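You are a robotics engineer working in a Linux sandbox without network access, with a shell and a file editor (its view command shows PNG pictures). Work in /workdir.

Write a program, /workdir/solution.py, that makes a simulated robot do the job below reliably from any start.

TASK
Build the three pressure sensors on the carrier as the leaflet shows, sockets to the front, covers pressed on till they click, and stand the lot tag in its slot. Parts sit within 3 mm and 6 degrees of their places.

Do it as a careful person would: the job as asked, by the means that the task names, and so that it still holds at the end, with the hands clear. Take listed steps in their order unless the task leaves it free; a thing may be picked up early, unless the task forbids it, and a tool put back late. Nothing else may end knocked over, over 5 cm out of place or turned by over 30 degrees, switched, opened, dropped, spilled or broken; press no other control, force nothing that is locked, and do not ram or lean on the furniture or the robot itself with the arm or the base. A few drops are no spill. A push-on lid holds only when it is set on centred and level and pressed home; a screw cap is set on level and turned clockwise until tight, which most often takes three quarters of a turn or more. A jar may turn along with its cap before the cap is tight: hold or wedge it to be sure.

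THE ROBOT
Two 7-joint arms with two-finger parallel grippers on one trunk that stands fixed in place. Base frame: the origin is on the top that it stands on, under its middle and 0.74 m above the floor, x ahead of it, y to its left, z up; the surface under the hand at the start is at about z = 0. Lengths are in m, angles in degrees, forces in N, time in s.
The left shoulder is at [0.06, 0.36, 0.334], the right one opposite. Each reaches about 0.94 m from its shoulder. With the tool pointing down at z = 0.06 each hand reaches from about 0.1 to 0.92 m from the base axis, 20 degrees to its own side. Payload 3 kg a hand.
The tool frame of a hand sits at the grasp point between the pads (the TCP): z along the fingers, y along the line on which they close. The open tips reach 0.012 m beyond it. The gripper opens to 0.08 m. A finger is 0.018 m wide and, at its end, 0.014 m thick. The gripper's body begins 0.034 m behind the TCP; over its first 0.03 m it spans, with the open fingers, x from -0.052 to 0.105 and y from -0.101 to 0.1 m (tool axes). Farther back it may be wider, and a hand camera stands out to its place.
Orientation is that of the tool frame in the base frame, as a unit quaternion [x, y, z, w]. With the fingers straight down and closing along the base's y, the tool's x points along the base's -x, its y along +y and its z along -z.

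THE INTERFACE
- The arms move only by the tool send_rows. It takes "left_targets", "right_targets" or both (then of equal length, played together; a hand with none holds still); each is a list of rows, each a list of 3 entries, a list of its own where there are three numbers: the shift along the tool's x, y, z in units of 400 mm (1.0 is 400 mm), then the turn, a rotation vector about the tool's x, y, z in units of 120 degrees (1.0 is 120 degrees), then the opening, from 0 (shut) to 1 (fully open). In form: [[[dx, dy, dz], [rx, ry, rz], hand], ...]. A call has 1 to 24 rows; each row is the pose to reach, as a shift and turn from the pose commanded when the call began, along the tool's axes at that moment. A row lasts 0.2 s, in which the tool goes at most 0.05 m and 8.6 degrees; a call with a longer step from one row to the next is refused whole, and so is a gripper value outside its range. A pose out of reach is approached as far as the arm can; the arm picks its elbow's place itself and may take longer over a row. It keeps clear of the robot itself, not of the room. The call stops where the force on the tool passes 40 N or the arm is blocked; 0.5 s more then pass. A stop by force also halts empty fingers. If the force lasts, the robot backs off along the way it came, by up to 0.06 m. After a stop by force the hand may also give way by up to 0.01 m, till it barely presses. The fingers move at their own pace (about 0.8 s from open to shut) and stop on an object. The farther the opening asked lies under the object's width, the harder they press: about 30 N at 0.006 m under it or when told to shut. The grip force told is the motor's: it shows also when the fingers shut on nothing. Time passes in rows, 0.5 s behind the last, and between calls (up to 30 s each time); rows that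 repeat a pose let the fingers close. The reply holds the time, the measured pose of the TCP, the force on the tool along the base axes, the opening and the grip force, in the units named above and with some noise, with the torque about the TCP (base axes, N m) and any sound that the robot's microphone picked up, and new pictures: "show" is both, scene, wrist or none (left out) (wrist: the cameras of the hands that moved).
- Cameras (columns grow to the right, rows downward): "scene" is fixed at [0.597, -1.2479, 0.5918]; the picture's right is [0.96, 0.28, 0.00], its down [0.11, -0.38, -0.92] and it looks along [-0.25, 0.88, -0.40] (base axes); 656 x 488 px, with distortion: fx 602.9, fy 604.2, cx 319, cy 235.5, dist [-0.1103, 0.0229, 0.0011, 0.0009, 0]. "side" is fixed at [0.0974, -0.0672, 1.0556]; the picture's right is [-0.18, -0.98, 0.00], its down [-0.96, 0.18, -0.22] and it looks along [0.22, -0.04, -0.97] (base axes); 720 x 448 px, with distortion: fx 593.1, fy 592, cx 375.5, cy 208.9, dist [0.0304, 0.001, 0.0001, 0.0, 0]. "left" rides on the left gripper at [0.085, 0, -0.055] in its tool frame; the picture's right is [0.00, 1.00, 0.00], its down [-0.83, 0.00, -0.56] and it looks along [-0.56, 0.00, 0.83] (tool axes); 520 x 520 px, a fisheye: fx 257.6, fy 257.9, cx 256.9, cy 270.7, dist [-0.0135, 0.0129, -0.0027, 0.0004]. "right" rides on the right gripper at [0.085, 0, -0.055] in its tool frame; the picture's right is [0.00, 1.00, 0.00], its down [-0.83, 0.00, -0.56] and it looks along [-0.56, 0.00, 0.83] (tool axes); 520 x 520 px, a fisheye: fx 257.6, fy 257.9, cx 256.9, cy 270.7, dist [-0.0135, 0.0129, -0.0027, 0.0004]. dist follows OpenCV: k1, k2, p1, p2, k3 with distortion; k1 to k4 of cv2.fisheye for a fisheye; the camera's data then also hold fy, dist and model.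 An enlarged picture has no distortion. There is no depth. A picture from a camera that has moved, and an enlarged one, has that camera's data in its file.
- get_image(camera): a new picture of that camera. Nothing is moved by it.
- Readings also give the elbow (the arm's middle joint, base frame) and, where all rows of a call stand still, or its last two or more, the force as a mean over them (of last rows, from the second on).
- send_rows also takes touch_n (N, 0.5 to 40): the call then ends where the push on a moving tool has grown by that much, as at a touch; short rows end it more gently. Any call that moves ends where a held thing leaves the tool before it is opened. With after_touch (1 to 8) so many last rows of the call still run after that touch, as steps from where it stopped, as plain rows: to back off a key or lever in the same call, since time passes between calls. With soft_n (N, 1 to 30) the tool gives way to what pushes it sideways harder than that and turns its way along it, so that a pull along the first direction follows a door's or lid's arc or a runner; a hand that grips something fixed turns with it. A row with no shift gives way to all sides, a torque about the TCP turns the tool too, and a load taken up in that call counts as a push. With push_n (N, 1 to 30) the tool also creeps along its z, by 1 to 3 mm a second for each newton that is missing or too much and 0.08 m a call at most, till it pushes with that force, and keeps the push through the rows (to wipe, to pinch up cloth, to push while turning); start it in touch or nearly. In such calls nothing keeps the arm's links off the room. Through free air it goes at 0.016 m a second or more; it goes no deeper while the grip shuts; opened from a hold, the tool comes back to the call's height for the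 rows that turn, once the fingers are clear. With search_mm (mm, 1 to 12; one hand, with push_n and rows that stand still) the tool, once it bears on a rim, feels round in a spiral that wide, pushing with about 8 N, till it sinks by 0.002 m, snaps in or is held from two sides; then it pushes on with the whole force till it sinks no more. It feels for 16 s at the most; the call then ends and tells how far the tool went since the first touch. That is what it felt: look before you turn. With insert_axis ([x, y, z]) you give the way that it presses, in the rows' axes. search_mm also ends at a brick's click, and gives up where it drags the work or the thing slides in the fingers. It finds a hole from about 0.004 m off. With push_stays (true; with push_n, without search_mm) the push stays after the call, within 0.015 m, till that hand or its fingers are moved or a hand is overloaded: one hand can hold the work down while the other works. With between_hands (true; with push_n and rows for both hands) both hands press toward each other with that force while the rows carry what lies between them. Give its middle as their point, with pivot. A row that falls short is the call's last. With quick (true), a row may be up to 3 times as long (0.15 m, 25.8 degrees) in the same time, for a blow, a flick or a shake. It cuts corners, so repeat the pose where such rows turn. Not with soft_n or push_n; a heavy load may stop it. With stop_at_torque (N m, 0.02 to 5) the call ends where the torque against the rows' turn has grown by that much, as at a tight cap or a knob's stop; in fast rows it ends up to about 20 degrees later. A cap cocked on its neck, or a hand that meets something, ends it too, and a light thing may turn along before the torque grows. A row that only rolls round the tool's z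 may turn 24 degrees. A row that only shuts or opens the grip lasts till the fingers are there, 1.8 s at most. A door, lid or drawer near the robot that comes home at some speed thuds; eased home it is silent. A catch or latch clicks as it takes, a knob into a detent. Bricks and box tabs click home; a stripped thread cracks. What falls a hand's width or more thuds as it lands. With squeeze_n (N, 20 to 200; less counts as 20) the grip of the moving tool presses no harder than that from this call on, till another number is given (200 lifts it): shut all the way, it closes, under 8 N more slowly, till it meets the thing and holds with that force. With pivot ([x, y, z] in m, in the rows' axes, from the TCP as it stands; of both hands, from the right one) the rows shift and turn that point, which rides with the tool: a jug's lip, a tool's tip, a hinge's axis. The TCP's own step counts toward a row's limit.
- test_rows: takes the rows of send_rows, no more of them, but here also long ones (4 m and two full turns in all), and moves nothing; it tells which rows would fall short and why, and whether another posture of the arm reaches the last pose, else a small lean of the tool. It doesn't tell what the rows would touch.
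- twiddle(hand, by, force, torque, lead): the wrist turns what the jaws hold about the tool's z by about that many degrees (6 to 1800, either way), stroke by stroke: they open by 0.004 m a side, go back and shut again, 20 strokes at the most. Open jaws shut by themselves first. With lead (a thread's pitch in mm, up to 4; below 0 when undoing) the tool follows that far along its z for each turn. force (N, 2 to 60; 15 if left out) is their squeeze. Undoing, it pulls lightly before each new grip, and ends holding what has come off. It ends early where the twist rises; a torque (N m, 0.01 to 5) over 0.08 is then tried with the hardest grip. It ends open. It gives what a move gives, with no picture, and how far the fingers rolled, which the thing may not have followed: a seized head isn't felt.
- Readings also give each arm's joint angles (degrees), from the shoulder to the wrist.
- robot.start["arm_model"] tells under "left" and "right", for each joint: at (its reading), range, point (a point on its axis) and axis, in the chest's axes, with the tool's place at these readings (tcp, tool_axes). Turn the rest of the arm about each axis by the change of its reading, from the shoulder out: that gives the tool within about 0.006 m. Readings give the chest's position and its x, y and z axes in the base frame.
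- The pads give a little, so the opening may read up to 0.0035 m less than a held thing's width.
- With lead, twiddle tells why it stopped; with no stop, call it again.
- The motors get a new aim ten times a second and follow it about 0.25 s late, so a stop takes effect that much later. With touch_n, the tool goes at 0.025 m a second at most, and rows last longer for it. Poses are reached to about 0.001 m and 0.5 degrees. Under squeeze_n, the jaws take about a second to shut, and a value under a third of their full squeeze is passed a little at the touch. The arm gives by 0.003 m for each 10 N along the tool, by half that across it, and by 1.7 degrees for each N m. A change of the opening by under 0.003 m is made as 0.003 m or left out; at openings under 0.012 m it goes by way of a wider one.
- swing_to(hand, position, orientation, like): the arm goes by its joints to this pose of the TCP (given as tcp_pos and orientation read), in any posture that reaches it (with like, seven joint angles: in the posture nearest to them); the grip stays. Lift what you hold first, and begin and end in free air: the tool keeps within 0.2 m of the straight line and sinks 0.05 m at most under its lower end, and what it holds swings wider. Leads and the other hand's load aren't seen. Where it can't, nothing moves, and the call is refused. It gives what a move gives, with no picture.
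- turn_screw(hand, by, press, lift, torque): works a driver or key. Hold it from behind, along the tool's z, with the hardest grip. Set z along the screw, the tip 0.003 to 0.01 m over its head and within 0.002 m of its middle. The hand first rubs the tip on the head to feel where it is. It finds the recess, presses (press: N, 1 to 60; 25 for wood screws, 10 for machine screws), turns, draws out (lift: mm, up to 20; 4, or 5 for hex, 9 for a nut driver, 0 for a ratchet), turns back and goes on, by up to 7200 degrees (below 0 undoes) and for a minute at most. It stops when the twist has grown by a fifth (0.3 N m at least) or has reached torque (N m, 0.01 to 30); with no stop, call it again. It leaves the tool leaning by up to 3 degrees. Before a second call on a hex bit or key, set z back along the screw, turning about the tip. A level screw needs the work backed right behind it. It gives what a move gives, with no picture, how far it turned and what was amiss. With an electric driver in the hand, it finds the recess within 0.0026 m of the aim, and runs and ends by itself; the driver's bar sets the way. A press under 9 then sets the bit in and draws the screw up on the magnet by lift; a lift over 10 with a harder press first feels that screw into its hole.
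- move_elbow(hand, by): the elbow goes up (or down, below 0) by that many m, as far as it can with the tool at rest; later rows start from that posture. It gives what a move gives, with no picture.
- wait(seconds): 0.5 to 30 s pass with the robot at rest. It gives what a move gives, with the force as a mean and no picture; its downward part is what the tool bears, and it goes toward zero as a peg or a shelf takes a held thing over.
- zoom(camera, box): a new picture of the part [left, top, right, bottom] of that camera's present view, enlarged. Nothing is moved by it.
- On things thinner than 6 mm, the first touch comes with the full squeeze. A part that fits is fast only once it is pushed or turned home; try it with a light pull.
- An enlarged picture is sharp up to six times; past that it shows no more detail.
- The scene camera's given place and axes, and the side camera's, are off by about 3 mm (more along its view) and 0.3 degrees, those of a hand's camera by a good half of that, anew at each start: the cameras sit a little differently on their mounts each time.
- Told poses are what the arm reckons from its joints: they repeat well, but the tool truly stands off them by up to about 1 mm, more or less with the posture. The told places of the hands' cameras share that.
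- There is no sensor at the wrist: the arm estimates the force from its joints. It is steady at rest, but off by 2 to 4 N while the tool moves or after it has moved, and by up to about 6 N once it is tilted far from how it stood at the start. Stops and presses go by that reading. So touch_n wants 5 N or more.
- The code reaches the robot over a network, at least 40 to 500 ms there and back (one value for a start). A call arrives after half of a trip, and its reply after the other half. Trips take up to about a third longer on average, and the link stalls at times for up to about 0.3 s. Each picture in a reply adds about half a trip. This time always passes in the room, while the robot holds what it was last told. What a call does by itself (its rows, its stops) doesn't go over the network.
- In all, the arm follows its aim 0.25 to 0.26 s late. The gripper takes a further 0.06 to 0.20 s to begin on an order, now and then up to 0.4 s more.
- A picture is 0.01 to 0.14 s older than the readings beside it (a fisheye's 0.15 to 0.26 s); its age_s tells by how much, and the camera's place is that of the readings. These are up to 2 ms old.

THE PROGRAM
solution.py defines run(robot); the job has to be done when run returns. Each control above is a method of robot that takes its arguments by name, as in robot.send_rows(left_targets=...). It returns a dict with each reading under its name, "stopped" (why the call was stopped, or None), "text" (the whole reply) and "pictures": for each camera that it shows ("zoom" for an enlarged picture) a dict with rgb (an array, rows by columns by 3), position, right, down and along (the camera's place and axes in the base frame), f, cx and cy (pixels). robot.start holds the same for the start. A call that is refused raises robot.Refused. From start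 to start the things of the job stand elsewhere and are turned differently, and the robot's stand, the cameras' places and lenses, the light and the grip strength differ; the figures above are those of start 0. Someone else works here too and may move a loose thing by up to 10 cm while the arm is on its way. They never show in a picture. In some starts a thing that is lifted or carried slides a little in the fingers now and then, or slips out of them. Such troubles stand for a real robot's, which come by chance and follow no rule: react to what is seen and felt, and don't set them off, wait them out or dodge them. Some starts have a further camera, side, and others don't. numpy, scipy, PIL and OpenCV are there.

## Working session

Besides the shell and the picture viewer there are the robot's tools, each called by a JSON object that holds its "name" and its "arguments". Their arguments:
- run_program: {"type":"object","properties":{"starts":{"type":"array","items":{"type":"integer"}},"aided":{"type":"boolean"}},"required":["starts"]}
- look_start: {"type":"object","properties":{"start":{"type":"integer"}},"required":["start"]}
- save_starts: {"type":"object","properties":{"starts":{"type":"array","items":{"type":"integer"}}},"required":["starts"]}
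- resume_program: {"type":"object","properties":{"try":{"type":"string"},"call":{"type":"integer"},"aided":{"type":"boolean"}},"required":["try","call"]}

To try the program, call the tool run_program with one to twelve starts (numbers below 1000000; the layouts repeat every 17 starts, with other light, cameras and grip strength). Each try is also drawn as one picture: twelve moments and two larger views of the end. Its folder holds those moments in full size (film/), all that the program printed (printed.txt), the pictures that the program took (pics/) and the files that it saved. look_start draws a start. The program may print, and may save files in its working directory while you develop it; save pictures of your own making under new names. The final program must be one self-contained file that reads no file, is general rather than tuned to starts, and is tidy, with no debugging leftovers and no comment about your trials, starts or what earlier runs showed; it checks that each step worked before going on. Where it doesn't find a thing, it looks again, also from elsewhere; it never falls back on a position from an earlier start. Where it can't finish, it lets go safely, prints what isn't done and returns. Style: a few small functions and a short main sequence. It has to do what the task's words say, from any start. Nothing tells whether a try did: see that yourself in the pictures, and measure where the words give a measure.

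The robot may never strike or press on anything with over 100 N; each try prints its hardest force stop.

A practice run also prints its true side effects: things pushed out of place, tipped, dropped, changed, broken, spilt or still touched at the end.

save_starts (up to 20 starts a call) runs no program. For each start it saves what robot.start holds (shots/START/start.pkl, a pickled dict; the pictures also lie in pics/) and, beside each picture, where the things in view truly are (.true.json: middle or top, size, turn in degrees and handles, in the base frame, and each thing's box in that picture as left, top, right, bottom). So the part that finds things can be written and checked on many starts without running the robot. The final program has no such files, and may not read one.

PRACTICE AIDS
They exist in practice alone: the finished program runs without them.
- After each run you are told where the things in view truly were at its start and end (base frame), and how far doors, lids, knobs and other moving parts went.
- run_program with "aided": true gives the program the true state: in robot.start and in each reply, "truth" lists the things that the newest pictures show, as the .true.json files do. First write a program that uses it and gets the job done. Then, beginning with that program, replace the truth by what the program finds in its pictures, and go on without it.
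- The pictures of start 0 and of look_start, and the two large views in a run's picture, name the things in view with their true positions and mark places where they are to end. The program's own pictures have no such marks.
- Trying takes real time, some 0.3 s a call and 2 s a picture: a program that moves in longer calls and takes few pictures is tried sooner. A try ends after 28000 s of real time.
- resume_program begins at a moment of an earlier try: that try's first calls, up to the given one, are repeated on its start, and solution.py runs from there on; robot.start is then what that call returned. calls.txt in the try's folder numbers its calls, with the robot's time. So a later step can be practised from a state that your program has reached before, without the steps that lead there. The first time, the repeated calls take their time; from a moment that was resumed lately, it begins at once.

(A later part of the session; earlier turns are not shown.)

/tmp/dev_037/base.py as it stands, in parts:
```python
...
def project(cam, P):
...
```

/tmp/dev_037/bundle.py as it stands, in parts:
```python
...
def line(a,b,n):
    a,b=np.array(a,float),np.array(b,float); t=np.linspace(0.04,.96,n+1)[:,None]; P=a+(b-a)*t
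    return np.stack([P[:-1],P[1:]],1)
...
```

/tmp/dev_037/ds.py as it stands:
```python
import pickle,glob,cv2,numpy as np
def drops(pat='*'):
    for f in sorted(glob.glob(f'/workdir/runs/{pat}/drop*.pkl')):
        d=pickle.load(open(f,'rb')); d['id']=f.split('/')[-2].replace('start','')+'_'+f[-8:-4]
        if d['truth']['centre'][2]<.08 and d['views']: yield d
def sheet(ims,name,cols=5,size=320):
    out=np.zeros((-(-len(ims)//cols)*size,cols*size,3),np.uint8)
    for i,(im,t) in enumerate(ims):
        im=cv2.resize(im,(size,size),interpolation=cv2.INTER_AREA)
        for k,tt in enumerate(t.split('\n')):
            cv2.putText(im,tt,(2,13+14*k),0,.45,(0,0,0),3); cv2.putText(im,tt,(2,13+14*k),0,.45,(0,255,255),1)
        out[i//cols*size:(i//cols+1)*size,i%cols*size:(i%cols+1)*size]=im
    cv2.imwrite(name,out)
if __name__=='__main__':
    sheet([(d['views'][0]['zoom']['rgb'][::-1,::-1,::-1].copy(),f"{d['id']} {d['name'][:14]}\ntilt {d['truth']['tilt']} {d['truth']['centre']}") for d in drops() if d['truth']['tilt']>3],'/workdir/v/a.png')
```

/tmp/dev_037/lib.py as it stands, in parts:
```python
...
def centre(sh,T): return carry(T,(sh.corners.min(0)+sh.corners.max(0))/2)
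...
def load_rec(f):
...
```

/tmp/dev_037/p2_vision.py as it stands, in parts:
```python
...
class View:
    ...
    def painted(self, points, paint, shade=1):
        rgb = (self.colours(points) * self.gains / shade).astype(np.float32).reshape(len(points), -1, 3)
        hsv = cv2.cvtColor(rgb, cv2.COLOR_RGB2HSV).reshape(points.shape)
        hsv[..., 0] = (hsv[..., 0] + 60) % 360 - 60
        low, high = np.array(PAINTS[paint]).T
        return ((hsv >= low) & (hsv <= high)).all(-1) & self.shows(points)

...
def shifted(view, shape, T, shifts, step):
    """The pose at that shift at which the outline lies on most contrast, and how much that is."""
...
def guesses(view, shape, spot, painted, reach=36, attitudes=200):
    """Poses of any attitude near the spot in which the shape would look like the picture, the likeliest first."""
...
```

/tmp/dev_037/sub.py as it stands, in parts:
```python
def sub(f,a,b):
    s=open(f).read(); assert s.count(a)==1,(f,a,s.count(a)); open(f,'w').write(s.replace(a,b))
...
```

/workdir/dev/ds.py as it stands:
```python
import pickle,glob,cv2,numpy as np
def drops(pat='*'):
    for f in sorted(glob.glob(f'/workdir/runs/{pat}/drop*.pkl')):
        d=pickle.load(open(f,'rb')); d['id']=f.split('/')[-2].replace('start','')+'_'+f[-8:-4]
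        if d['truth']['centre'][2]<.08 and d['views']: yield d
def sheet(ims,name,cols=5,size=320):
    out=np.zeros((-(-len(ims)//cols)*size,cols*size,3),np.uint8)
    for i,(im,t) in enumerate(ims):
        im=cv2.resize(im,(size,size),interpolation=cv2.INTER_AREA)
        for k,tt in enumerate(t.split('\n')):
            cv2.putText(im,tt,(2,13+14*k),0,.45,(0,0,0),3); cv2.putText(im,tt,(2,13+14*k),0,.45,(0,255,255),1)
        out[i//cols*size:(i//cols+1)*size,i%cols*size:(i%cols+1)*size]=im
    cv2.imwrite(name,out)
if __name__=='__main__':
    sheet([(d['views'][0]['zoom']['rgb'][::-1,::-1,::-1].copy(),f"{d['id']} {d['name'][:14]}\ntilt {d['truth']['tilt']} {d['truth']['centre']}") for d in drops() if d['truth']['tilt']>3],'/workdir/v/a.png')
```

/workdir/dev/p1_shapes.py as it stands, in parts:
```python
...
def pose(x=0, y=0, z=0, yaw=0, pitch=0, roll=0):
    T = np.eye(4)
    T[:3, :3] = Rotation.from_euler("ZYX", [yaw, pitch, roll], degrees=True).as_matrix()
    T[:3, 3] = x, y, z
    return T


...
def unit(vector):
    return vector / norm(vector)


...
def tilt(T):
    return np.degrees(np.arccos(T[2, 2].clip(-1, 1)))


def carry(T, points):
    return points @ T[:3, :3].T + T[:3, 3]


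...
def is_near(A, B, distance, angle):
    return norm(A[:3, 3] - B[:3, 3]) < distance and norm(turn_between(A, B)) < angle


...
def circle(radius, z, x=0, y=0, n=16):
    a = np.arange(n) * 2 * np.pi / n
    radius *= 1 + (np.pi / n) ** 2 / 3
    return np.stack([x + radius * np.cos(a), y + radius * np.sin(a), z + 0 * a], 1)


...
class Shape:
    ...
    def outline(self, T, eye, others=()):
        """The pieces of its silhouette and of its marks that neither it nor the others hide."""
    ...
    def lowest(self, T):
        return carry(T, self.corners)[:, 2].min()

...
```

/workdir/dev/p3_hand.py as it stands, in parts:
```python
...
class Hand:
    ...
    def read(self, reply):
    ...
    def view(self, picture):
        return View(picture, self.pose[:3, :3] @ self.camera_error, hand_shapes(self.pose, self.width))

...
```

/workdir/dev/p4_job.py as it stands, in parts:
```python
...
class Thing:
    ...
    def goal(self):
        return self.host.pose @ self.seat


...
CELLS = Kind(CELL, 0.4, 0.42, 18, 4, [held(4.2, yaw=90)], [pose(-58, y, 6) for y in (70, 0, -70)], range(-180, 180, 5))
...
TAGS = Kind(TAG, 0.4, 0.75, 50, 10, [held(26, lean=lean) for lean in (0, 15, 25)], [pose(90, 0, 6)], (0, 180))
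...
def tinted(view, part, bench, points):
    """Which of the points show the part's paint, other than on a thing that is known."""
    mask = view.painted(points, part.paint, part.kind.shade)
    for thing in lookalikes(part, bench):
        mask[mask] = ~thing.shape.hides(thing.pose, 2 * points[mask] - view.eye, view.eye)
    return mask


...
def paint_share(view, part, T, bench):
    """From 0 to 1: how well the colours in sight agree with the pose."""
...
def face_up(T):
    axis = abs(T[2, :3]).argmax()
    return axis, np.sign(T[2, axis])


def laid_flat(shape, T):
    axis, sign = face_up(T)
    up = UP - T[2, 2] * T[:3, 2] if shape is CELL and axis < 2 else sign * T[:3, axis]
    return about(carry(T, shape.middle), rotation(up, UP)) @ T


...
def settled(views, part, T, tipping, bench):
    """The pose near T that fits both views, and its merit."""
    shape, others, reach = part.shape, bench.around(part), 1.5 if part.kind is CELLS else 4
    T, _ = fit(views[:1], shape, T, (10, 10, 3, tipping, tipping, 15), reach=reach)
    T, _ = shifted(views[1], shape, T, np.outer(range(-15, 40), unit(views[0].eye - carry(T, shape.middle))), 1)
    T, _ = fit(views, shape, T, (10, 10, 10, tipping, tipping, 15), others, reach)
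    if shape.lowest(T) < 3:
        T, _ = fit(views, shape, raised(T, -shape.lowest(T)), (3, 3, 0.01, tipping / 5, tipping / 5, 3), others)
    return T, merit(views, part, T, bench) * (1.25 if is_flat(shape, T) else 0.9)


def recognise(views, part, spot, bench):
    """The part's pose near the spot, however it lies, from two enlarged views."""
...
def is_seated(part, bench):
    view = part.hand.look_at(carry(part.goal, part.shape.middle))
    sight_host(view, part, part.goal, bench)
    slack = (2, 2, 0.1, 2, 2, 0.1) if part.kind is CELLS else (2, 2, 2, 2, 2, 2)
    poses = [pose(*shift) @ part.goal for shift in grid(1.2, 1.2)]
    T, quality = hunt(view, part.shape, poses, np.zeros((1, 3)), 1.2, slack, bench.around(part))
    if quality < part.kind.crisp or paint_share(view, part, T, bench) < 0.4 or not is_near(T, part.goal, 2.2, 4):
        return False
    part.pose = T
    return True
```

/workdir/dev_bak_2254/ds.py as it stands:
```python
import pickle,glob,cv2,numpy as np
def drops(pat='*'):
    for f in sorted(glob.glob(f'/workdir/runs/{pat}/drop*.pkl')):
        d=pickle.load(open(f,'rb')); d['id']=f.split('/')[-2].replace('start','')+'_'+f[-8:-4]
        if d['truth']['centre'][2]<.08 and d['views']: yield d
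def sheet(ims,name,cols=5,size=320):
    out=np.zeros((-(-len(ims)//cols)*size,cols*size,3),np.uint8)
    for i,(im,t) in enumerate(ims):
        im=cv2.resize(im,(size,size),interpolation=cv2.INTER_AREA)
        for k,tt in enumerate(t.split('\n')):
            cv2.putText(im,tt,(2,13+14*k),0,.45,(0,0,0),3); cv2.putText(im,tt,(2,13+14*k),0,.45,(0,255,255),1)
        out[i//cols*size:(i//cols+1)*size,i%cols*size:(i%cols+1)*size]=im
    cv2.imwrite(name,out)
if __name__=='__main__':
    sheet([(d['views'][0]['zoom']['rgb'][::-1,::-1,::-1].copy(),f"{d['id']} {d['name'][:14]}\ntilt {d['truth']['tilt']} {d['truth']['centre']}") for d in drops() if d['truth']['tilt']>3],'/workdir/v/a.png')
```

```bash
cd /workdir; cat dev/p3_hand.py; cat dev/lib.py; cat dev/seatset.py; cat dev/t32.py
```

```text
# ---------------------------------------------------------------- hands

DOWN = pose(pitch=180)
BASES = {"left": np.array([60, 360]), "right": np.array([60, -360])}
LANE = 395  # with its wrist at this x, a hand can turn and travel sideways, clear of its own arm and of the leaflet
ROOMY, CRAMPED = 330, 268  # how far from its foot an arm likes to have its wrist, and how far it must
HIGH = 330  # above everything on the table


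class Trouble(Exception):
    """A step that did not work."""


def between(A, B, step):
    """Poses on the straight way from A to B, a row apart."""
    shift, turn = B[:3, 3] - A[:3, 3], turn_between(A, B)
    count = 1 + int(max(norm(shift) / step, norm(turn) / 7))
    return [pose(*shift * share) @ A @ turned(turn * share) for share in np.arange(1, count + 1) / count]


def raised(T, by):
    return pose(z=by) @ T


def wrist(T):
    return carry(T, np.array([0, 0, -210]))[:2]


def route(A, B):
    """The corners of the way from A to B."""
    if is_near(A, B, 40, 25):
        return [B]
    return [pose(LANE - max(wrist(T)[0], T[0, 3] - 45)) @ T for T in (A, B)] + [B]


def hand_shapes(T, width):
    return [(PALM, T), (FINGER, T @ pose(y=width / 2)), (FINGER, T @ pose(y=-width / 2, yaw=180))]


class Hand:
    def __init__(self, robot, side):
        self.robot, self.side, self.outward = robot, side, np.sign(BASES[side][1])
        self.part = self.load = self.span = None  # what it holds, its pose in the tool's frame, its width there
        self.clicked = self.parked = False
        self.read(robot.start)
        self.opening, self.camera_error = min(80, self.width), np.zeros(3)

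    def read(self, reply):
        self.pose = pose(*1000 * np.array(reply[self.side + "_tcp_pos"]))
        self.pose[:3, :3] = Rotation.from_quat(reply[self.side + "_orientation"]).as_matrix()
        self.width = 1000 * reply[self.side + "_gripper_width"]
        self.force = np.array(reply[self.side + "_wrist_force"])
        self.twisted = abs(reply[self.side + "_joint angles"][2]) > 30
        self.stopped, self.parked = reply["stopped"], False
        self.clicked |= "snap" in reply["text"]
        if self.part:
            self.part.pose = self.pose @ self.load
            if "left the tool" in reply["text"] or not self.spans(self.span):
                self.part = None
                raise Trouble("it slipped out of the fingers")

    def spans(self, width):
        return max(0.4, width - 4.5) < self.width < width + 3

    def rows(self, poses):
        return {self.side + "_targets": [[(carry(inv(self.pose), T[:3, 3]) / 400).tolist(),
                                          (turn_between(self.pose, T) / 120).tolist(), self.opening / 80] for T in poses]}

    def reaches(self, poses, spare):
        """Whether it can go from pose to pose, with this much to spare towards the arm's foot."""
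        inward = [spare * unit(BASES[self.side] - T[:2, 3]) for T in poses]
        rows = self.rows([pose(*shift) @ T for shift, T in zip(inward, poses)])
        try:
            return "every row is in reach" in self.robot.test_rows(**rows)["text"]
        except self.robot.Refused:
            return False

    def room(self, T):
        return norm(wrist(T) - BASES[self.side])

    def move(self, *goals, step=35, **options):
        """Goes straight from pose to pose, and tells whether it got there."""
        path = [T for A, B in zip((self.pose, *goals), goals) for T in between(A, B, step)]
        for first in range(0, len(path), 24):
            poses = path[first:first + 24]
            self.read(self.robot.send_rows(**self.rows(poses), **options))
            if self.stopped or not is_near(self.pose, poses[-1], 8, 1.5):
                return False
        return True

    def travel(self, goal):
        """Goes there by the lane. Where the arm falls short of that, it goes back and comes from high above."""
        start = self.pose
        if self.move(*route(start, goal)):
            return
        if not self.stopped:
            self.move(*route(self.pose, start))
        if self.stopped or not self.swing(goal):
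            raise Trouble(self.stopped or f"the {self.side} hand fell short")

    def feel_to(self, *goals, step=5):
        return self.move(*goals, step=step, touch_n=8)

    def feel_round(self):
        """Feels in a spiral for the hole that what it holds has just missed."""
        self.read(self.robot.send_rows(**self.rows([self.pose] * 3), push_n=10, search_mm=4,
                                       insert_axis=(-self.pose[2, :3]).tolist()))

    def rise_to(self, height):
        if self.pose[2, 3] < height:
            self.move(raised(self.pose, height - self.pose[2, 3]))

    def swing(self, goal):
        """Goes to the goal from high above, where the arm takes a posture with its elbow up. Tells whether it got there."""
        top, (x, y) = raised(goal, HIGH - goal[2, 3]), wrist(goal) - BASES[self.side]
        heading = -self.outward * np.degrees(np.arctan2(y, x))
        for back in (0, 130 * self.outward):
            if self.move(pose(max(0, LANE - wrist(self.pose)[0]), back, max(0, HIGH - self.pose[2, 3])) @ self.pose):
                break
        if self.pose[2, 3] > HIGH - 15:
            with suppress(self.robot.Refused):
                self.read(self.robot.swing_to(hand=self.side, position=(top[:3, 3] / 1000).tolist(),
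                                              orientation=Rotation.from_matrix(top[:3, :3]).as_quat().tolist(),
                                              like=[heading, -30, 0, 150, 0, 70, heading]))
        return (is_near(self.pose, top, 20, 5) or self.move(*route(self.pose, top))) and self.move(goal)

    def set_fingers(self, opening):
        self.opening = min(80, opening)
        self.read(self.robot.send_rows(**self.rows([self.pose])))

    def view(self, picture):
        return View(picture, self.pose[:3, :3] @ self.camera_error, hand_shapes(self.pose, self.width))

    def look(self):
        self.read(self.robot.wait(seconds=0.5))
        return self.view(self.robot.get_image(camera=self.side)["pictures"][self.side])

    def look_at(self, point, radius=65):
        """An enlarged view of what lies round the point."""
        wide = self.look()
        half = min(200, radius / wide.pixel(point))
        middle = wide.project(point).clip(half, len(wide.rgb) - half)
        box = np.hstack([middle - half, middle + half]).astype(int).tolist()
        view = self.view(self.robot.zoom(camera=self.side, box=box)["pictures"]["zoom"])
        view.match_light(wide, point + grid(30, 3))
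        return view
exec(open('/workdir/dev/off.py').read()+''.join(open(f'/workdir/dev/{f}.py').read() for f in('p3_hand','p4_job','p5_plan')))
from ds import *
STALE=('025_14_0280','025_14_0559','025_14_0842','025_14_0700')
class FakeHand(Hand):
    def __init__(s,side): s.side=side; s.outward=np.sign(BASES[side][1]); s.pose=pose(370,300*s.outward,250)@DOWN; s.part=None
    def reaches(s,way,spare): return True
def holder_of(s):
    h=[t for t in things(s%17) if 'holder' in t['name']][0]; return pose(*np.array(h['centre'][:2])*1000,0,h['yaw']+90)
def setup(d):
    b=Bench(FakeHand('left'),FakeHand('right')); all_={t.name:t for t in (b.carrier,b.holder,b.leaflet,*b.parts)}
    if 'holder' not in d['bench']: b.holder.pose=holder_of(int(d['id'].split('_')[1]))
    for n,(T,done) in d['bench'].items(): all_[n].pose,all_[n].done=T,done
    V=[{k:View(r[k],r['tool'][:3,:3]@r['err'],hand_at(r['tool'],r['width'])) for k in('wide','zoom') if k in r} for r in d['views']]
    return b,all_[d['name']],V
def centre(sh,T): return carry(T,(sh.corners.min(0)+sh.corners.max(0))/2)
def good(d,p,T,a=8,l=5): return abs(tilt(T)-d['truth']['tilt'])<a and norm(centre(p.shape,T)-np.array(d['truth']['centre'])*1000)<l
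def pmap(f,L):
    from multiprocessing import Pool; cv2.setNumThreads(1)
    with Pool(2) as P: return P.map(f,L,1)
def load_rec(f):
    d=pickle.load(open(f,'rb')); s=int(f.split('start')[1].split('/')[0])
    b=Bench(FakeHand('left'),FakeHand('right')); all_={t.name:t for t in (b.carrier,b.holder,b.leaflet,*b.parts)}
    for n,(T,done) in d['bench'].items(): all_[n].pose,all_[n].done=T,done
    if 'holder' not in d['bench']:
        b.holder.pose=holder_of(s)
        if not all_['lot tag'].done and d['name']!='lot tag': all_['lot tag'].pose=b.holder.pose@pose(90,0,6)
    V=[]
    for cam,eye,scr in d['views']:
        v=View(cam,0,list(zip((PALM,FINGER,FINGER),scr))); v.eye=eye; v.gains=d['gains']; V.append(v)
    p=all_[d['name']]; k='cell' if p.kind is CELLS else p.name.split()[-1]
    c=[t for t in d['truth'] if t['name'].endswith(k) and (k in('cell','tag') or t['name'].startswith(p.paint))]
    d['t']=min(c,key=lambda t:norm(np.array(t['centre'])*1000-d['spot'])) if c else None
    return d,b,p,V
exec(open('/workdir/dev/lib.py').read())
import json,re,os
def pic(f):
    j=json.load(open(f[:-4]+'.json')); c={k:(np.array(v) if isinstance(v,list) else v) for k,v in j.items()}
    c['rgb']=cv2.imread(f)[...,::-1].copy(); return c
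def seats(pat,kind):
    for d in sorted(glob.glob(f'/workdir/runs/{pat}')):
        if not os.path.exists(d+'/log.txt'): continue
        L=open(d+'/log.txt').read(); m=re.search(r'cal right \[(.*?)\]',L); ml=re.search(r'cal left \[(.*?)\]',L)
        if not m: continue
        calls=[int(l.split()[0]) for l in open(d+'/calls.txt') if l.split()[-1]=='zoom']; Z=sorted(glob.glob(d+'/pics/*_zoom.png'),key=lambda f:int(os.path.basename(f).split('_')[0]))
        if len(calls)!=len(Z): print('mismatch',d,len(calls),len(Z)); continue
        for l in L.split('\n'):
            h=re.search(r'host(?: weak)? \[(.*?)\]',l)
            if h: H=pose(*np.array(h[1].split(),float))
            s=re.search(r'c(\d+) +(NOT )?SEATED (.*?) \[(.*?)\] (\S+) \| est-true \[(.*?)\] yaw (\S+) tilt (\d+)',l)
            if not s or kind not in s[3]: continue
            z=Z[calls.index(int(s[1]))]; n=int(os.path.basename(z).split('_')[0]); w=glob.glob(f'{d}/pics/{n-1:03}_[lr]*.png')
            if not w: continue
            w=w[0]
            W=pic(w); R=np.array([W[k] for k in('right','down','along')]).T@np.array([(0,1,0),(-.829,0,-.559),(-.559,0,.829)])
            err=R@np.array((m if 'right' in w else ml)[1].split(),float)
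            b=Bench(FakeHand('left'),FakeHand('right')); p=[t for t in b.parts if t.name==s[3]][0]; p.host.pose=H
            est=p.goal@pose(*np.array(s[4].split(),float)); true=carry(est,p.shape.middle)-np.array(s[6].split(),float)
            off=true-carry(p.goal,p.shape.middle)
            wide=View(W,err,[]); v=View(pic(z),err,[]); v.match_light(wide,carry(p.goal,p.shape.middle)+grid(30,3))
            yield dict(id=d.split('/')[-1].replace('start','')+'_'+s[1],said=not s[2],off=off,tilt=int(s[8]),view=v,part=p,bench=b,est=est,q=float(s[5]))
exec(open('/workdir/dev/lib.py').read())
import json,re
def case(r):
    d,b,p,V=load_rec(r['f']); t0=time.time(); T,m=recognise(V,p,d['spot'],b)
    k='cell' if p.kind is CELLS else p.name.split()[-1]
    c=[t for t in d['truth'] if t['name'].endswith(k) and (k in('cell','tag') or t['name'].startswith(p.paint))]
    t=min(c,key=lambda t:norm(np.array(t['centre'])*1000-centre(p.shape,T))); e=centre(p.shape,T)-np.array(t['centre'])*1000
    ok=norm(e)<5 and abs(tilt(T)-t['tilt'])<8
    return dict(r,now=float(m),ok=bool(ok),e=e.round().tolist(),t=round(tilt(T)),tt=t['tilt'],dt=time.time()-t0,T=T.tolist())
if __name__=='__main__':
    S=json.load(open('/workdir/dev/recset.json')); rng=np.random.default_rng(0)
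    S=[r for r in S if re.search(sys.argv[1],r['name']+r['f']) and (r['pos'] and (r['was']<.7 or rng.random()<float(sys.argv[2])) or not r['pos'] and (r['was']>.06 or rng.random()<float(sys.argv[2])/2))]
    R=pmap(case,S); json.dump(R,open('/tmp/R32.json','w'))
    s=lambda r:f"{r['f'][14:-4].replace('start','').replace('rec','')} {r['name'][:8]} {r['was']:.2f}>{r['now']:.2f} t{r['t']}/{r['tt']} {r['e']}"
    print(len(R),'mean time',np.mean([r['dt'] for r in R]))
    print('POS weak or wrong'); [print(' ',s(r),'' if r['ok'] else 'WRONG') for r in R if r['pos'] and (not r['ok'] or r['now']<.5)]
    print('NEG false'); [print(' ',s(r)) for r in R if not r['pos'] and not r['ok'] and r['now']>.1]
    print('pos quantiles',np.percentile([r['now'] for r in R if r['pos']],[0,10,50,90]))
```

```bash
cd /workdir; cp -r dev/p4_job.py dev/old/p4_job_049.py; cat dev/sub.py; cat > dev/t40.py <<'E'
exec(open('/workdir/dev/lib.py').read())
import glob
for f in sorted(glob.glob('/workdir/runs/049_start55/rec*.pkl')):
    d,b,p,V=load_rec(f)
    if p.kind is not TAGS: continue
    t0=time.time();T,w=recognise(V,p,d['spot'],b); print(f[-11:],d['spot'].round(),round(tilt(T)),round(w,2),(centre(p.shape,T)-1000*np.array(d['t']['centre'])).round(1) if d['t'] else None,round(time.time()-t0,1))
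E
python3 dev/t40.py
```

```text
def sub(f,a,b):
    s=open(f).read(); assert s.count(a)==1,(f,a,s.count(a)); open(f,'w').write(s.replace(a,b))
def put(f,name,text):
    """replace top-level def name by text"""
    import re
    s=open(f).read(); m=re.search(r'^def '+name+r'\(.*?(?=^\S|\Z)',s[:],re.S|re.M) 
    i=s.index('\ndef '+name+'(')+1; j=re.search(r'\n\n\n|\Z',s[i:]).start()+i
    open(f,'w').write(s[:i]+text.strip('\n')+(s[j:] if j<len(s) else '\n'))
rec0682.pkl [ 368. -308.   26.] 103 0.45 [0.5 1.2 0.9] 8.7
rec0711.pkl [ 408. -320.   26.] 113 0.04 [-12.4  -6.3  27.8] 9.1
rec0719.pkl [ 644. -588.   26.] 99 0.02 [ 211.8 -262.6   40.7] 6.9
rec0727.pkl [608.  64.  26.] 127 0.0 [186.6 346.8  27.2] 2.1
rec0735.pkl [285. -93.  22.] 72 0.0 [-146.6  234.4   25.3] 7.3
rec0758.pkl [ 416. -264.   26.] 90 0.07 [-0.  18.8 -0.5] 8.6
rec0766.pkl [200. 564.  26.] 48 0.0 [-252.5  898.    40.3] 5.9
rec0774.pkl [600.  -8.  26.] 90 0.0 [140.6 341.3  23. ] 2.8
rec0788.pkl [ 408. -320.   26.] 40 0.04 [-8.1 -2.6 18.2] 8.9
rec0796.pkl [604.  64.  26.] 90 0.0 [151.6 359.5  55. ] 2.6
rec0804.pkl [285. -93.  22.] 68 0.0 [-148.3  234.2   29.2] 7.9
rec0817.pkl [ 636. -584.   26.] 55 0.02 [ 196.3 -289.7   48.7] 7.7
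rec0835.pkl [ 416. -268.   26.] 102 0.05 [-9.3 16.  24.7] 9.9
rec0849.pkl [ 412. -320.   26.] 0 0.14 [-19.    1.1  19. ] 9.3
rec0857.pkl [608.  64.  26.] 129 0.0 [170.  348.5  35.3] 2.5
rec0865.pkl [285. -93.  22.] 68 0.0 [-150.7  235.7   25.2] 8.9
rec0878.pkl [ 636. -584.   26.] 99 0.01 [ 188.8 -276.2   61.2] 7.4
rec0896.pkl [ 416. -268.   26.] 101 0.05 [-9.4 16.1 24.2] 10.7
```

```bash
cd /workdir; cat > dev/t41.py <<'E'
exec(open('/workdir/dev/lib.py').read())
d,b,p,V=load_rec('/workdir/runs/049_start55/rec0711.pkl')
print(d['t'])
tc=1000*np.array(d['t']['centre'])
shape=p.shape
G=guesses(V[0],shape,d['spot'],lambda q:tinted(V[0],p,b,q))
def slid(view,shape,T):
    sight=carry(T,shape.middle)-view.eye
    return pose(*sight*-shape.lowest(T)/sight[2])@T
for T in G[:14]:
    U=slid(V[0],shape,laid_flat(shape,T))
    S,w=settled(V,p,U,0.01,b)
    print(round(tilt(T)),face_up(T),(carry(T,shape.middle)-tc).round(),(carry(U,shape.middle)-tc).round(),(carry(S,shape.middle)-tc).round(),round(w,2))
ims=[]
for v in V:
    im=np.clip(v.rgb,0,255).astype(np.uint8)[...,::-1].copy()
    for a,c in v.outline(shape,G[0])[0]:
        cv2.line(im,tuple(v.project(a).astype(int)),tuple(v.project(c).astype(int)),(0,0,255),1)
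    ims.append(cv2.resize(im,(600,600)))
cv2.imwrite('/workdir/v/a.png',np.hstack(ims))
E
rm -f v/a.png; python3 dev/t41.py
```

```text
{'name': 'lot tag', 'centre': [0.421, -0.32, 0.002], 'size': [0.05, 0.003, 0.042], 'yaw': -90.0, 'tilt': 90, 'foot_top_z': [0.0, 0.003]}
139 (np.int64(2), np.float64(-1.0)) [-10.  -6.  23.] [-8. -5. 19.] [-2. -3. 19.] -0.12
96 (np.int64(0), np.float64(-1.0)) [-10.  -6.  23.] [-1.  1. -0.] [ 0.  1. -1.] 0.44
40 (np.int64(2), np.float64(1.0)) [-10.  -6.  23.] [-8. -5. 19.] [-2. -3. 19.] -0.12
43 (np.int64(2), np.float64(1.0)) [-10.  -6.  23.] [-8. -5. 19.] [-1. -3. 19.] -0.1
142 (np.int64(2), np.float64(-1.0)) [-10.  -6.  23.] [-8. -5. 19.] [-9. -8. 43.] 0.02
38 (np.int64(2), np.float64(1.0)) [-10.  -6.  23.] [-8. -5. 19.] [ 1.  0. 19.] -0.1
83 (np.int64(0), np.float64(1.0)) [-10.  -6.  23.] [-1.  1. -0.] [ 0.  1. -1.] 0.44
93 (np.int64(0), np.float64(1.0)) [-10.  -6.  23.] [-1.  1. -0.] [ 0.  1. -1.] 0.45
86 (np.int64(0), np.float64(1.0)) [-10.  -6.  23.] [-1.  1. -0.] [ 0.  1. -1.] 0.45
107 (np.int64(0), np.float64(-1.0)) [-10.  -6.  23.] [-1.  1. -0.] [ 0.  1. -1.] 0.45
40 (np.int64(2), np.float64(1.0)) [-10.  -6.  23.] [-8. -5. 19.] [-18. -12.  50.] -0.03
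94 (np.int64(0), np.float64(-1.0)) [-10.  -6.  23.] [-1.  1. -0.] [ 0.  1. -1.] 0.45
75 (np.int64(1), np.float64(1.0)) [-10.  -6.  23.] [-10.  -6.  23.] [-3. -5. 23.] -0.07
96 (np.int64(0), np.float64(-1.0)) [-7. -6. 25.] [ 3.  1. -0.] [ 4. -3. -0.] 0.18
```

View /workdir/v/a.png

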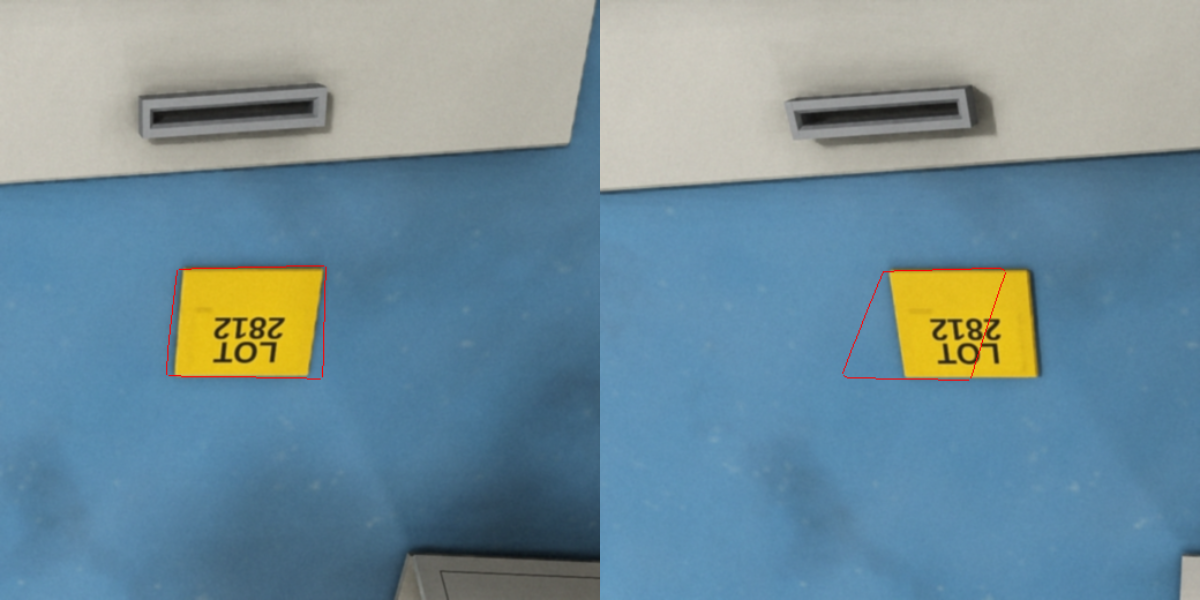

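```bash
cd /workdir; nproc; python3 -c "
import json;S=json.load(open('dev/recset.json'));print(len(S),sum(r['pos'] for r in S))"; time python3 dev/t32.py . 0.5 > /tmp/base32.txt; cp /tmp/R32.json /tmp/R32_base.json; cat /tmp/base32.txt | head -70
```

```text
2
283 106
Still running in the background as job /tmp/bash_jobs.1000/2b23661a650e (pid 13333).
```

```bash
ls /tmp/bash_jobs.1000/2b23661a650e; cat /tmp/bash_jobs.1000/2b23661a650e/rc /tmp/bash_jobs.1000/2b23661a650e/stdout /tmp/bash_jobs.1000/2b23661a650e/stderr; pgrep -af t32
```

```text
pid
rc
stderr
stdout
waiter
0
2
283 106
150 mean time 12.864027903874716
POS weak or wrong
  029_2/0165 cell of  0.44>0.64 t180/0 [2.0, 0.0, -0.0] WRONG
  029_2/0311 cell of  0.46>0.66 t180/0 [2.0, -0.0, -1.0] WRONG
  029_4/0166 cell of  0.42>0.54 t180/0 [1.0, -2.0, 0.0] WRONG
  029_4/0310 cell of  0.43>0.57 t180/0 [0.0, -2.0, -0.0] WRONG
  030_2/0129 cell of  0.65>0.63 t28/0 [0.0, -1.0, 2.0] WRONG
  030_2/0186 cell of  0.49>0.54 t180/0 [3.0, 1.0, 2.0] WRONG
  037_10/0137 black ho 0.48>0.57 t82/98 [-2.0, -1.0, 0.0] WRONG
  037_10/0814 lot tag 0.22>0.31 t13/13 [-1.0, -0.0, 1.0] 
  037_11/0187 cell of  0.06>0.27 t90/90 [1.0, 0.0, 0.0] 
  037_11/0195 cell of  0.12>0.29 t90/90 [0.0, -0.0, 0.0] 
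  037_11/0328 cell of  0.13>0.28 t90/90 [0.0, 1.0, 0.0] 
  037_11/0336 cell of  0.08>0.24 t90/90 [1.0, 0.0, 0.0] 
  037_11/0477 cell of  0.04>0.31 t90/90 [-0.0, -0.0, 0.0] 
  037_11/0485 cell of  0.09>0.28 t90/90 [0.0, 0.0, 0.0] 
  037_11/1517 cell of  0.06>0.29 t90/90 [1.0, 1.0, 0.0] 
  037_11/1659 cell of  0.07>0.26 t90/90 [1.0, 1.0, 0.0] 
  037_11/1728 cell of  0.11>0.26 t90/90 [1.0, 1.0, 0.0] 
  037_11/1811 cell of  0.08>0.28 t90/90 [1.0, 1.0, 0.0] 
  037_11/2676 lot tag 0.28>0.50 t90/90 [1.0, -1.0, -0.0] 
  037_7/0864 lot tag 0.42>0.48 t90/90 [0.0, -0.0, -0.0] 
  037_8/0490 lot tag 0.45>0.50 t0/0 [-0.0, 2.0, 0.0] 
NEG false
  028_2/0066 blue hou 0.09>0.21 t90/0 [30.0, -3.0, 27.0]
  028_4/0166 cell of  0.43>0.23 t79/0 [146.0, 25.0, 31.0]
  028_4/0182 cell of  0.10>0.19 t138/0 [102.0, 16.0, 15.0]
  028_4/0257 cell of  0.10>0.12 t180/0 [106.0, 18.0, 1.0]
  028_4/0265 cell of  0.10>0.12 t180/0 [102.0, 18.0, 0.0]
  028_4/0273 cell of  0.35>0.30 t78/0 [147.0, 24.0, 26.0]
  028_4/0636 cell of  0.55>0.11 t180/0 [4.0, 1.0, 4.0]
  028_4/0685 cell of  0.39>0.33 t90/0 [143.0, 25.0, 17.0]
  028_4/0693 cell of  0.17>0.32 t90/0 [143.0, 27.0, 11.0]
  028_4/0709 cell of  0.09>0.23 t48/0 [73.0, 30.0, 7.0]
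  029_13/0240 cell of  0.01>0.38 t90/0 [-102.0, 125.0, 28.0]
  029_2/0173 cell of  0.07>0.24 t50/0 [90.0, 28.0, 7.0]
  029_2/0213 cell of  0.07>0.24 t50/0 [90.0, 29.0, 7.0]
  029_2/0221 cell of  0.09>0.32 t90/0 [148.0, 21.0, 12.0]
  029_2/0599 cell of  0.07>0.25 t50/0 [90.0, 28.0, 7.0]
  029_2/0639 cell of  0.23>0.14 t59/0 [4.0, 1.0, 12.0]
  029_4/0190 cell of  0.10>0.20 t48/0 [74.0, 30.0, 6.0]
  029_4/0214 cell of  0.08>0.21 t48/0 [74.0, 30.0, 6.0]
  029_4/0222 cell of  0.03>0.18 t92/0 [145.0, 26.0, 6.0]
  029_4/0334 cell of  0.13>0.18 t47/0 [74.0, 30.0, 6.0]
  029_4/0366 cell of  0.06>0.18 t48/0 [74.0, 30.0, 6.0]
  030_1/0240 cell of  0.02>0.22 t90/0 [151.0, 60.0, 6.0]
  030_2/0194 cell of  0.30>0.50 t180/0 [2.0, 1.0, 0.0]
  030_2/0218 cell of  0.08>0.25 t50/0 [77.0, 28.0, 6.0]
  030_2/0242 cell of  0.02>0.26 t50/0 [89.0, 28.0, 6.0]
  030_2/0250 cell of  0.08>0.33 t90/0 [144.0, 29.0, 46.0]
  030_2/0584 cell of  0.08>0.28 t90/0 [105.0, 26.0, 14.0]
  030_4/0382 white co 0.21>0.22 t180/10 [-64.0, -66.0, -24.0]
  037_10/0169 black ho 0.13>0.11 t84/98 [362.0, -311.0, 25.0]
  037_10/0185 black ho 0.06>0.17 t0/98 [226.0, 89.0, -15.0]
  037_11/0716 cell of  0.01>0.18 t83/0 [130.0, 65.0, 43.0]
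  037_11/1533 cell of  0.02>0.18 t90/0 [76.0, 101.0, 12.0]
  037_11/2174 yellow b 0.17>0.14 t67/0 [-41.0, -209.0, 37.0]
  037_11/2603 lot tag 0.08>0.21 t90/90 [14.0, 3.0, -0.0]
  037_7/0599 yellow b 0.09>0.12 t180/39 [-23.0, -3.0, 5.0]
pos quantiles [0.24 0.29 0.67 1.26]

real	16m8.869s
user	31m56.178s
sys	0m0.328s
```

```bash
cd /workdir; python3 - <<'E'
exec(open('dev/sub.py').read())
f='dev/p4_job.py'
sub(f,'''    T, _ = shifted(views[1], shape, T, np.outer(range(-15, 40), unit(views[0].eye - carry(T, shape.middle))), 1)
''','''    nearer = unit(views[0].eye - carry(T, shape.middle))
    T, _ = shifted(views[1], shape, T, np.outer(np.arange(min(-15, -shape.lowest(T) / nearer[2] - 4), 40), nearer), 1)
''')
sub(f,'''    if quality < part.kind.crisp or paint_share(view, part, T, bench) < 0.4 or not is_near(T, part.goal, 2.2, 4):
        return False
    part.pose = T
    return True''','''    rimless = part.kind is CELLS and view.painted(carry(T, circle(7.3, 8.5)), part.paint).mean() < 0.6
    astray = not is_near(T, part.goal, 2.2, 4) or abs(T[2, 3] - part.goal[2, 3]) > 1.7
    if quality < part.kind.crisp or paint_share(view, part, T, bench) < 0.4 or rimless or astray:
        return False
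    part.pose = T
    return True''')
E
timeout 400 python3 dev/t40.py; (python3 dev/t32.py . 0.5 > /tmp/new32.txt 2>&1; cp /tmp/R32.json /tmp/R32_new.json; touch /tmp/new32.done) > /dev/null 2>&1 &
```

```text
rec0682.pkl [ 368. -308.   26.] 103 0.45 [0.5 1.2 0.9] 9.1
rec0711.pkl [ 408. -320.   26.] 90 0.45 [ 0.1  1.  -0.5] 9.9
rec0719.pkl [ 644. -588.   26.] 99 0.02 [ 211.8 -262.6   40.7] 6.6
rec0727.pkl [608.  64.  26.] 127 0.0 [186.6 346.8  27.2] 2.1
rec0735.pkl [285. -93.  22.] 72 0.0 [-146.6  234.4   25.3] 7.5
rec0758.pkl [ 416. -264.   26.] 90 0.06 [-0.  18.8 -0.5] 8.7
rec0766.pkl [200. 564.  26.] 47 0.0 [-251.8  897.5   40.2] 6.7
rec0774.pkl [600.  -8.  26.] 90 0.0 [140.6 341.3  23. ] 2.8
rec0788.pkl [ 408. -320.   26.] 90 0.42 [ 0.1  0.9 -0.5] 9.9
rec0796.pkl [604.  64.  26.] 90 0.0 [152.7 359.1  45.9] 2.8
rec0804.pkl [285. -93.  22.] 68 0.0 [-148.3  234.2   29.2] 7.9
rec0817.pkl [ 636. -584.   26.] 55 0.01 [ 196.3 -289.7   48.7] 7.7
rec0835.pkl [ 416. -268.   26.] 102 0.05 [-9.3 16.  24.7] 9.7
rec0849.pkl [ 412. -320.   26.] 90 0.4 [ 0.2  1.  -0.5] 10.5
rec0857.pkl [608.  64.  26.] 129 0.0 [170.  348.5  35.3] 2.3
rec0865.pkl [285. -93.  22.] 68 0.0 [-150.7  235.7   25.2] 8.2
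rec0878.pkl [ 636. -584.   26.] 90 0.04 [ 270.2 -307.    -0.5] 7.0
rec0896.pkl [ 416. -268.   26.] 101 0.05 [-9.4 16.1 24.2] 9.8
```

```bash
cd /workdir; python3 - <<'E'
exec(open('dev/sub.py').read())
sub('dev/p4_job.py','or abs(T[2, 3] - part.goal[2, 3]) > 1.7','or T[2, 3] > part.goal[2, 3] + 1.7')
E
cat dev/p[1-5]_*.py | awk 'length>120{c++} length>125{print NR": "length": "$0} END{print c" over 120"}'; cat dev/drop.py; cat dev/dbg0.py dev/dbg1.py | head -150
```

```text
308: 126:         seen = [(*outline, *view.nearest_edges(*outline, reach)) for view, outline in zip(views, seen) if len(outline[0]) > 5]
652: 131:     return max(trials, key=lambda T: sum(len(view.outline(LEAFLET, T)[0]) * fit([view], LEAFLET, T, [1] * 6)[1] for view in views))
707: 138:         T, quality = hunt(view, shape, [pose(*spot[:2], 0, yaw) for yaw in range(-88, 89, 8)], grid(16, 2), 2, (10, 10, 0.1, 0.1, 0.1, 8))
746: 127:         T, quality = hunt(hand.look(), CARRIER, [carrier.pose], grid(8, 2), 2, (5, 5, 5, 0.05, 0.05, 2), bench.around(carrier))
1009: 134:                                 + 0.2 * abs(roll) + 0.6 * abs(slant - roll) + 0.05 * abs(yaw) + 0.4 * max(0, ROOMY - hand.room(tool)))
1081: 128:         clear = sum(not meet(shape, pose(*shift) @ part.pose, *thing, margin) for thing in things for margin in (-2, 5, 15, 25))
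1161: 134:             or meet(HOLDER, shift @ holder.pose, CARRIER, bench.carrier.pose, 3) or not is_free(tool, 76, bench.around(part), bench)):
1275: 126:         swing = min(1, abs(hand.pose[2, 2] - above[2, 2]) + norm(hand.pose[2, :2] - above[2, :2])) * part.shape.size.max() / 2
25 over 120


# ======== practice: let parts fall on the way, to exercise the recovery
_rng=np.random.default_rng(); _drop={'left':None,'part':None,'seen':set()}
DROP_P={HOUSINGS:.5,CELLS:.7,BOARDS:.7,COVERS:.5,TAGS:1}
_take0=take
def take(part,bench,*a):
    _drop.update(part=part,left=None)
    if part.name not in _drop['seen'] and _rng.random()<DROP_P[part.kind]: _drop['left']=int(_rng.integers(1,26))
    _drop['seen'].add(part.name)
    return _take0(part,bench,*a)
_ga=_Robot.__getattr__
def _ga2(s,k):
    f=_ga(s,k)
    if k!='send_rows': return f
    def g(**kw):
        key=[q for q in kw if q.endswith('targets')][0]; p=_drop['part']; rows=kw[key]
        if _drop['left'] is None or p.hand.part is None or rows[0][2]>0: return f(**kw)
        n=_drop['left']
        if 'touch_n' in kw: n=0; rows=[[[0,0,0],[0,0,0],0]]*3; kw={}
        if n>=len(rows): _drop['left']-=len(rows); return f(**kw)
        rows=[[a,b,min(1,(p.hand.span+8)/80) if i>=n else 0] for i,(a,b,c) in enumerate(rows[:n+3])]
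        _drop['left']=None; r=f(**{**kw,key:rows}); r['stopped']='let fall in practice'; r['text']+=' left the tool'
        _say('    FELL',p.name,np.round(1000*np.array(r[p.hand.side+'_tcp_pos'])))
        return r
    return g
_Robot.__getattr__=_ga2
_mount0=mount
def mount(part,bench,lost=False):
    if not (part.host.done or lost): return
    try: _mount0(part,bench,lost)
    except Trouble as e:
        _say('  ! GAVE UP',e); print('GAVE UP',e)
        try: clear(part.hand,bench)
        except Trouble: part.hand.part=None; part.hand.set_fingers(80)


# ======== debug
np.set_printoptions(suppress=True,precision=1,linewidth=200)
def ypr(T): return np.r_[T[:3,3],Rotation.from_matrix(T[:3,:3]).as_euler('ZYX',degrees=True)].round(1)
def draw(view,items,name,scale=1.5,gain=1.2):
    im=cv2.resize((255*(view.camera['rgb'][...,::-1]/255.)**(1/gain)).astype(np.uint8),None,fx=scale,fy=scale,interpolation=cv2.INTER_CUBIC)
    for k,(sh,T) in enumerate(items):
        E=sh.outline(T,view.eye,view.screens+[i for i in items if i[1] is not T]); E=E[view.shows(E).all(1)]
        for a,b in ((view.project(E)+.5)*scale-.5)*16:
            cv2.line(im,tuple((a*.8+b*.2).astype(int)),tuple((a*.2+b*.8).astype(int)),[(0,255,0),(255,0,255),(0,255,255)][k%3],1,cv2.LINE_AA,4)
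    cv2.imwrite(name+'.png',im[::-1,::-1])


# ======== debug wrappers
import time as _time
_log=open('log.txt','w'); _trace=open('trace.txt','w'); _n=[0]; _things=[]; _truth={}; _t=[0]
def _say(*a): print(f'{_t[0]:.0f}s c{_n[0]}',*a,file=_log,flush=True)
class _Robot:
    def __init__(s,r): s.r=r; s.start=r.start; s.Refused=r.Refused; s.note(r.start)
    def note(s,r):
        for t in r.get('truth') or []: _truth[t['name'],len([1 for u in r['truth'][:r['truth'].index(t)] if u['name']==t['name']])]=t
        s.truth=r.get('truth') or getattr(s,'truth',[])
    def __getattr__(s,k):
        def f(**kw):
            r=getattr(s.r,k)(**kw); _n[0]+=1; _t[0]=r.get('time',_t[0]); s.note(r)
            h=[l for l in r['text'].split('\n') if l.startswith('heard')]
            if h: _say('   ',k,h)
            if r.get('stopped') and 'as much as was asked' not in r['stopped']: _say('   ',k,'STOP',r['stopped'][:200])
            if r.get('stopped') and 'as much as was asked' in r['stopped']: print('   TOUCH',r['stopped'][:200],file=_trace)
            if k=='test_rows' and 'every row' not in r['text']: _say("    test",r["text"][5:110].replace('\n',' '))
            if k in('send_rows','move_elbow','swing_to'):
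                side=kw.get('hand') or ('left' if 'left_targets' in kw else 'right')
                T=pose(*1000*np.array(r[side+'_tcp_pos'])); T[:3,:3]=Rotation.from_quat(r[side+'_orientation']).as_matrix()
                w=wrist(T)-BASES[side]; e=1000*np.array(r[side+'_elbow']); d=e[:2]-BASES[side]
                print(f'{_t[0]:.0f}s c{_n[0]}',k[:4],side[0],ypr(T@DOWN).round().astype(int),'wr',int(norm(w)),'elbow',e.astype(int),'side',int((w[0]*d[1]-w[1]*d[0])/norm(w)),np.round(r[side+'_joint angles']).astype(int),np.round(r[side+'_wrist_force']),'STOP' if r['stopped'] else '',file=_trace,flush=True)
            return r
        return f
def _true(part,T):
    k=part.name.split()[0] if part.name.startswith('cell') else part.name.split()[-1]
    c=[t for t in _rob[0].truth if t['name'].endswith(k) and (k in('cell','tag') or t['name'].startswith(part.paint))]
    if not c or T is None: return ''
    m=carry(T,part.shape.corners.min(0)/2+part.shape.corners.max(0)/2); t=min(c,key=lambda t:norm(np.array(t['centre'])*1000-m))
    return f"| est-true {(m-np.array(t['centre'])*1000).round(1)} yaw {t['yaw']+90} tilt {t['tilt']}"
_rob=[]; _q=[0]; _view=[None]
def _wrap(name,after):
    f=globals()[name]
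    def g(*a,**k):
        try: r=f(*a,**k)
        except Trouble as e:
            if not getattr(e,'told',0): _say('  !',name,e); e.told=1
            after(None,*a); raise
        after(r,*a); return r
    globals()[name]=g
def _fitq(r,views,*a): _q[0]=round(float(r[1]),2); _view[0]=views[0]
_wrap('fit',_fitq)
def _huntq(r,*a): _q[0]=round(float(r[1]),2)
_wrap('hunt',_huntq)
_l=[0]
_wrap('likeness',lambda r,*a:_l.__setitem__(0,round(float(r),2)))
def _pic(view,items,tag): draw(view,items,f'd{_n[0]:04}_{tag}',1)
def _zxy(T): return np.r_[T[:3,3],Rotation.from_matrix((T@DOWN)[:3,:3]).as_euler('ZXY',degrees=True)].round().astype(int)
def _surv(r,b):
    _say('carrier',ypr(b.carrier.pose),'holder',b.holder.pose is not None and ypr(b.holder.pose),'leaflet',b.leaflet.pose is not None and ypr(b.leaflet.pose))
    for p in b.parts: _say(' survey',p.name,'MISSING' if p.pose is None else ypr(p.pose),_true(p,p.pose))
_wrap('survey',_surv)
def _sight(r,p,b): _say(' sight',p.name,ypr(p.pose),_l[0],_true(p,p.pose)); _pic(_view[0],[(p.shape,p.pose)],'sight')
_wrap('sight',_sight)
import pickle as _pickle
def _rec(r,views,p,spot,b):
    _say(' recog',p.name,spot.round(),ypr(r[0]),'tilt',round(tilt(r[0])),'M',round(r[1],2),_true(p,r[0]))
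    for k,v in enumerate(views): _pic(v,[(p.shape,r[0])],f'rec{k}')
    _pickle.dump(dict(views=[(v.camera,v.eye,v.screens and [T for _,T in v.screens]) for v in views],gains=views[0].gains,name=p.name,spot=spot,truth=_rob[0].truth,result=r,bench={o.name:(o.pose,o.done) for o in (b.carrier,b.holder,b.leaflet,*b.parts)}),open(f'rec{_n[0]:04}.pkl','wb'))
_wrap('recognise',_rec)
_wrap('calibrate',lambda r,h,t:_say('cal',h.side,h.camera_error,ypr(t.carrier.pose)))
_wrap('choose_grip',lambda r,p,t:r and _say(' grip',p.name,p.hand.side,'direct' if r[0].direct else f'OTHER land {landings(p.shape,r[0].load)[0].min():.0f}','tool',_zxy(p.pose@r[0].tool),'w',round(r[0].width),r[1]))
_wrap('take',lambda r,p,t:_say(' took',p.name,'w',round(p.hand.width,1),p.hand.part and ypr(DOWN@p.hand.load)))
def _load(r,view,p): _say(' load',ypr(DOWN@p.hand.load),_q[0],'w',round(p.hand.width,1),_true(p,p.pose))
_wrap('sight_load',_load)
def _host(r,view,p,T,t): _say(' host' if r else '  ! host weak',ypr(p.host.pose),_q[0]); _pic(view,[(p.shape,p.pose),(p.host.shape,p.host.pose)],'host')
_wrap('sight_host',_host)
_wrap('lower',lambda r,p,g,e,*a:r is not None and _say(' lower','HIGH' if r>2.5 else '',round(r,1),ypr(inv(g)@p.hand.pose@p.hand.load),'tool',_zxy(p.hand.pose),'tilt',round(tilt(g)),'F',p.hand.force,bool(p.hand.stopped)))
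def _seat(r,p,t): _say(' SEATED' if r else ' NOT SEATED',p.name,ypr(inv(p.goal)@p.pose),_q[0],_true(p,p.pose)); _pic(_view[0],[(p.shape,p.pose),(p.host.shape,p.host.pose)],'seat')
_wrap('is_seated',_seat)
_wrap('press',lambda r,p:_say(' press',p.hand.clicked))
_wrap('slide',lambda r,p,b:_say('  ! SLIDE',r,p.hand.side,_zxy(p.hand.pose)))
_wrap('pull_holder',lambda r,p,b:r and _say('  ! PULLED',ypr(b.holder.pose)))
_wrap('move_neighbour',lambda r,p,b:r and _say('  ! NEIGHBOUR'))
for _k in ('search','set_down','put_in','clear'): _wrap(_k,lambda *a:0)
_run=run
def run(robot):
    _rob.append(_Robot(robot)); t0=_time.time(); _run(_rob[0]); _say('cpu',round(_time.process_time()),'wall',round(_time.time()-t0))


_put0=put_in
def put_in(part,b,lost):
    _pickle.dump(dict(bench={o.name:(o.pose,o.done) for o in (b.carrier,b.holder,b.leaflet,*b.parts)},err=[h.camera_error for h in b.hands],bare=np.packbits(b.bare)),open(f'state{_n[0]:04}.pkl','wb'))
    return _put0(part,b,lost)
```

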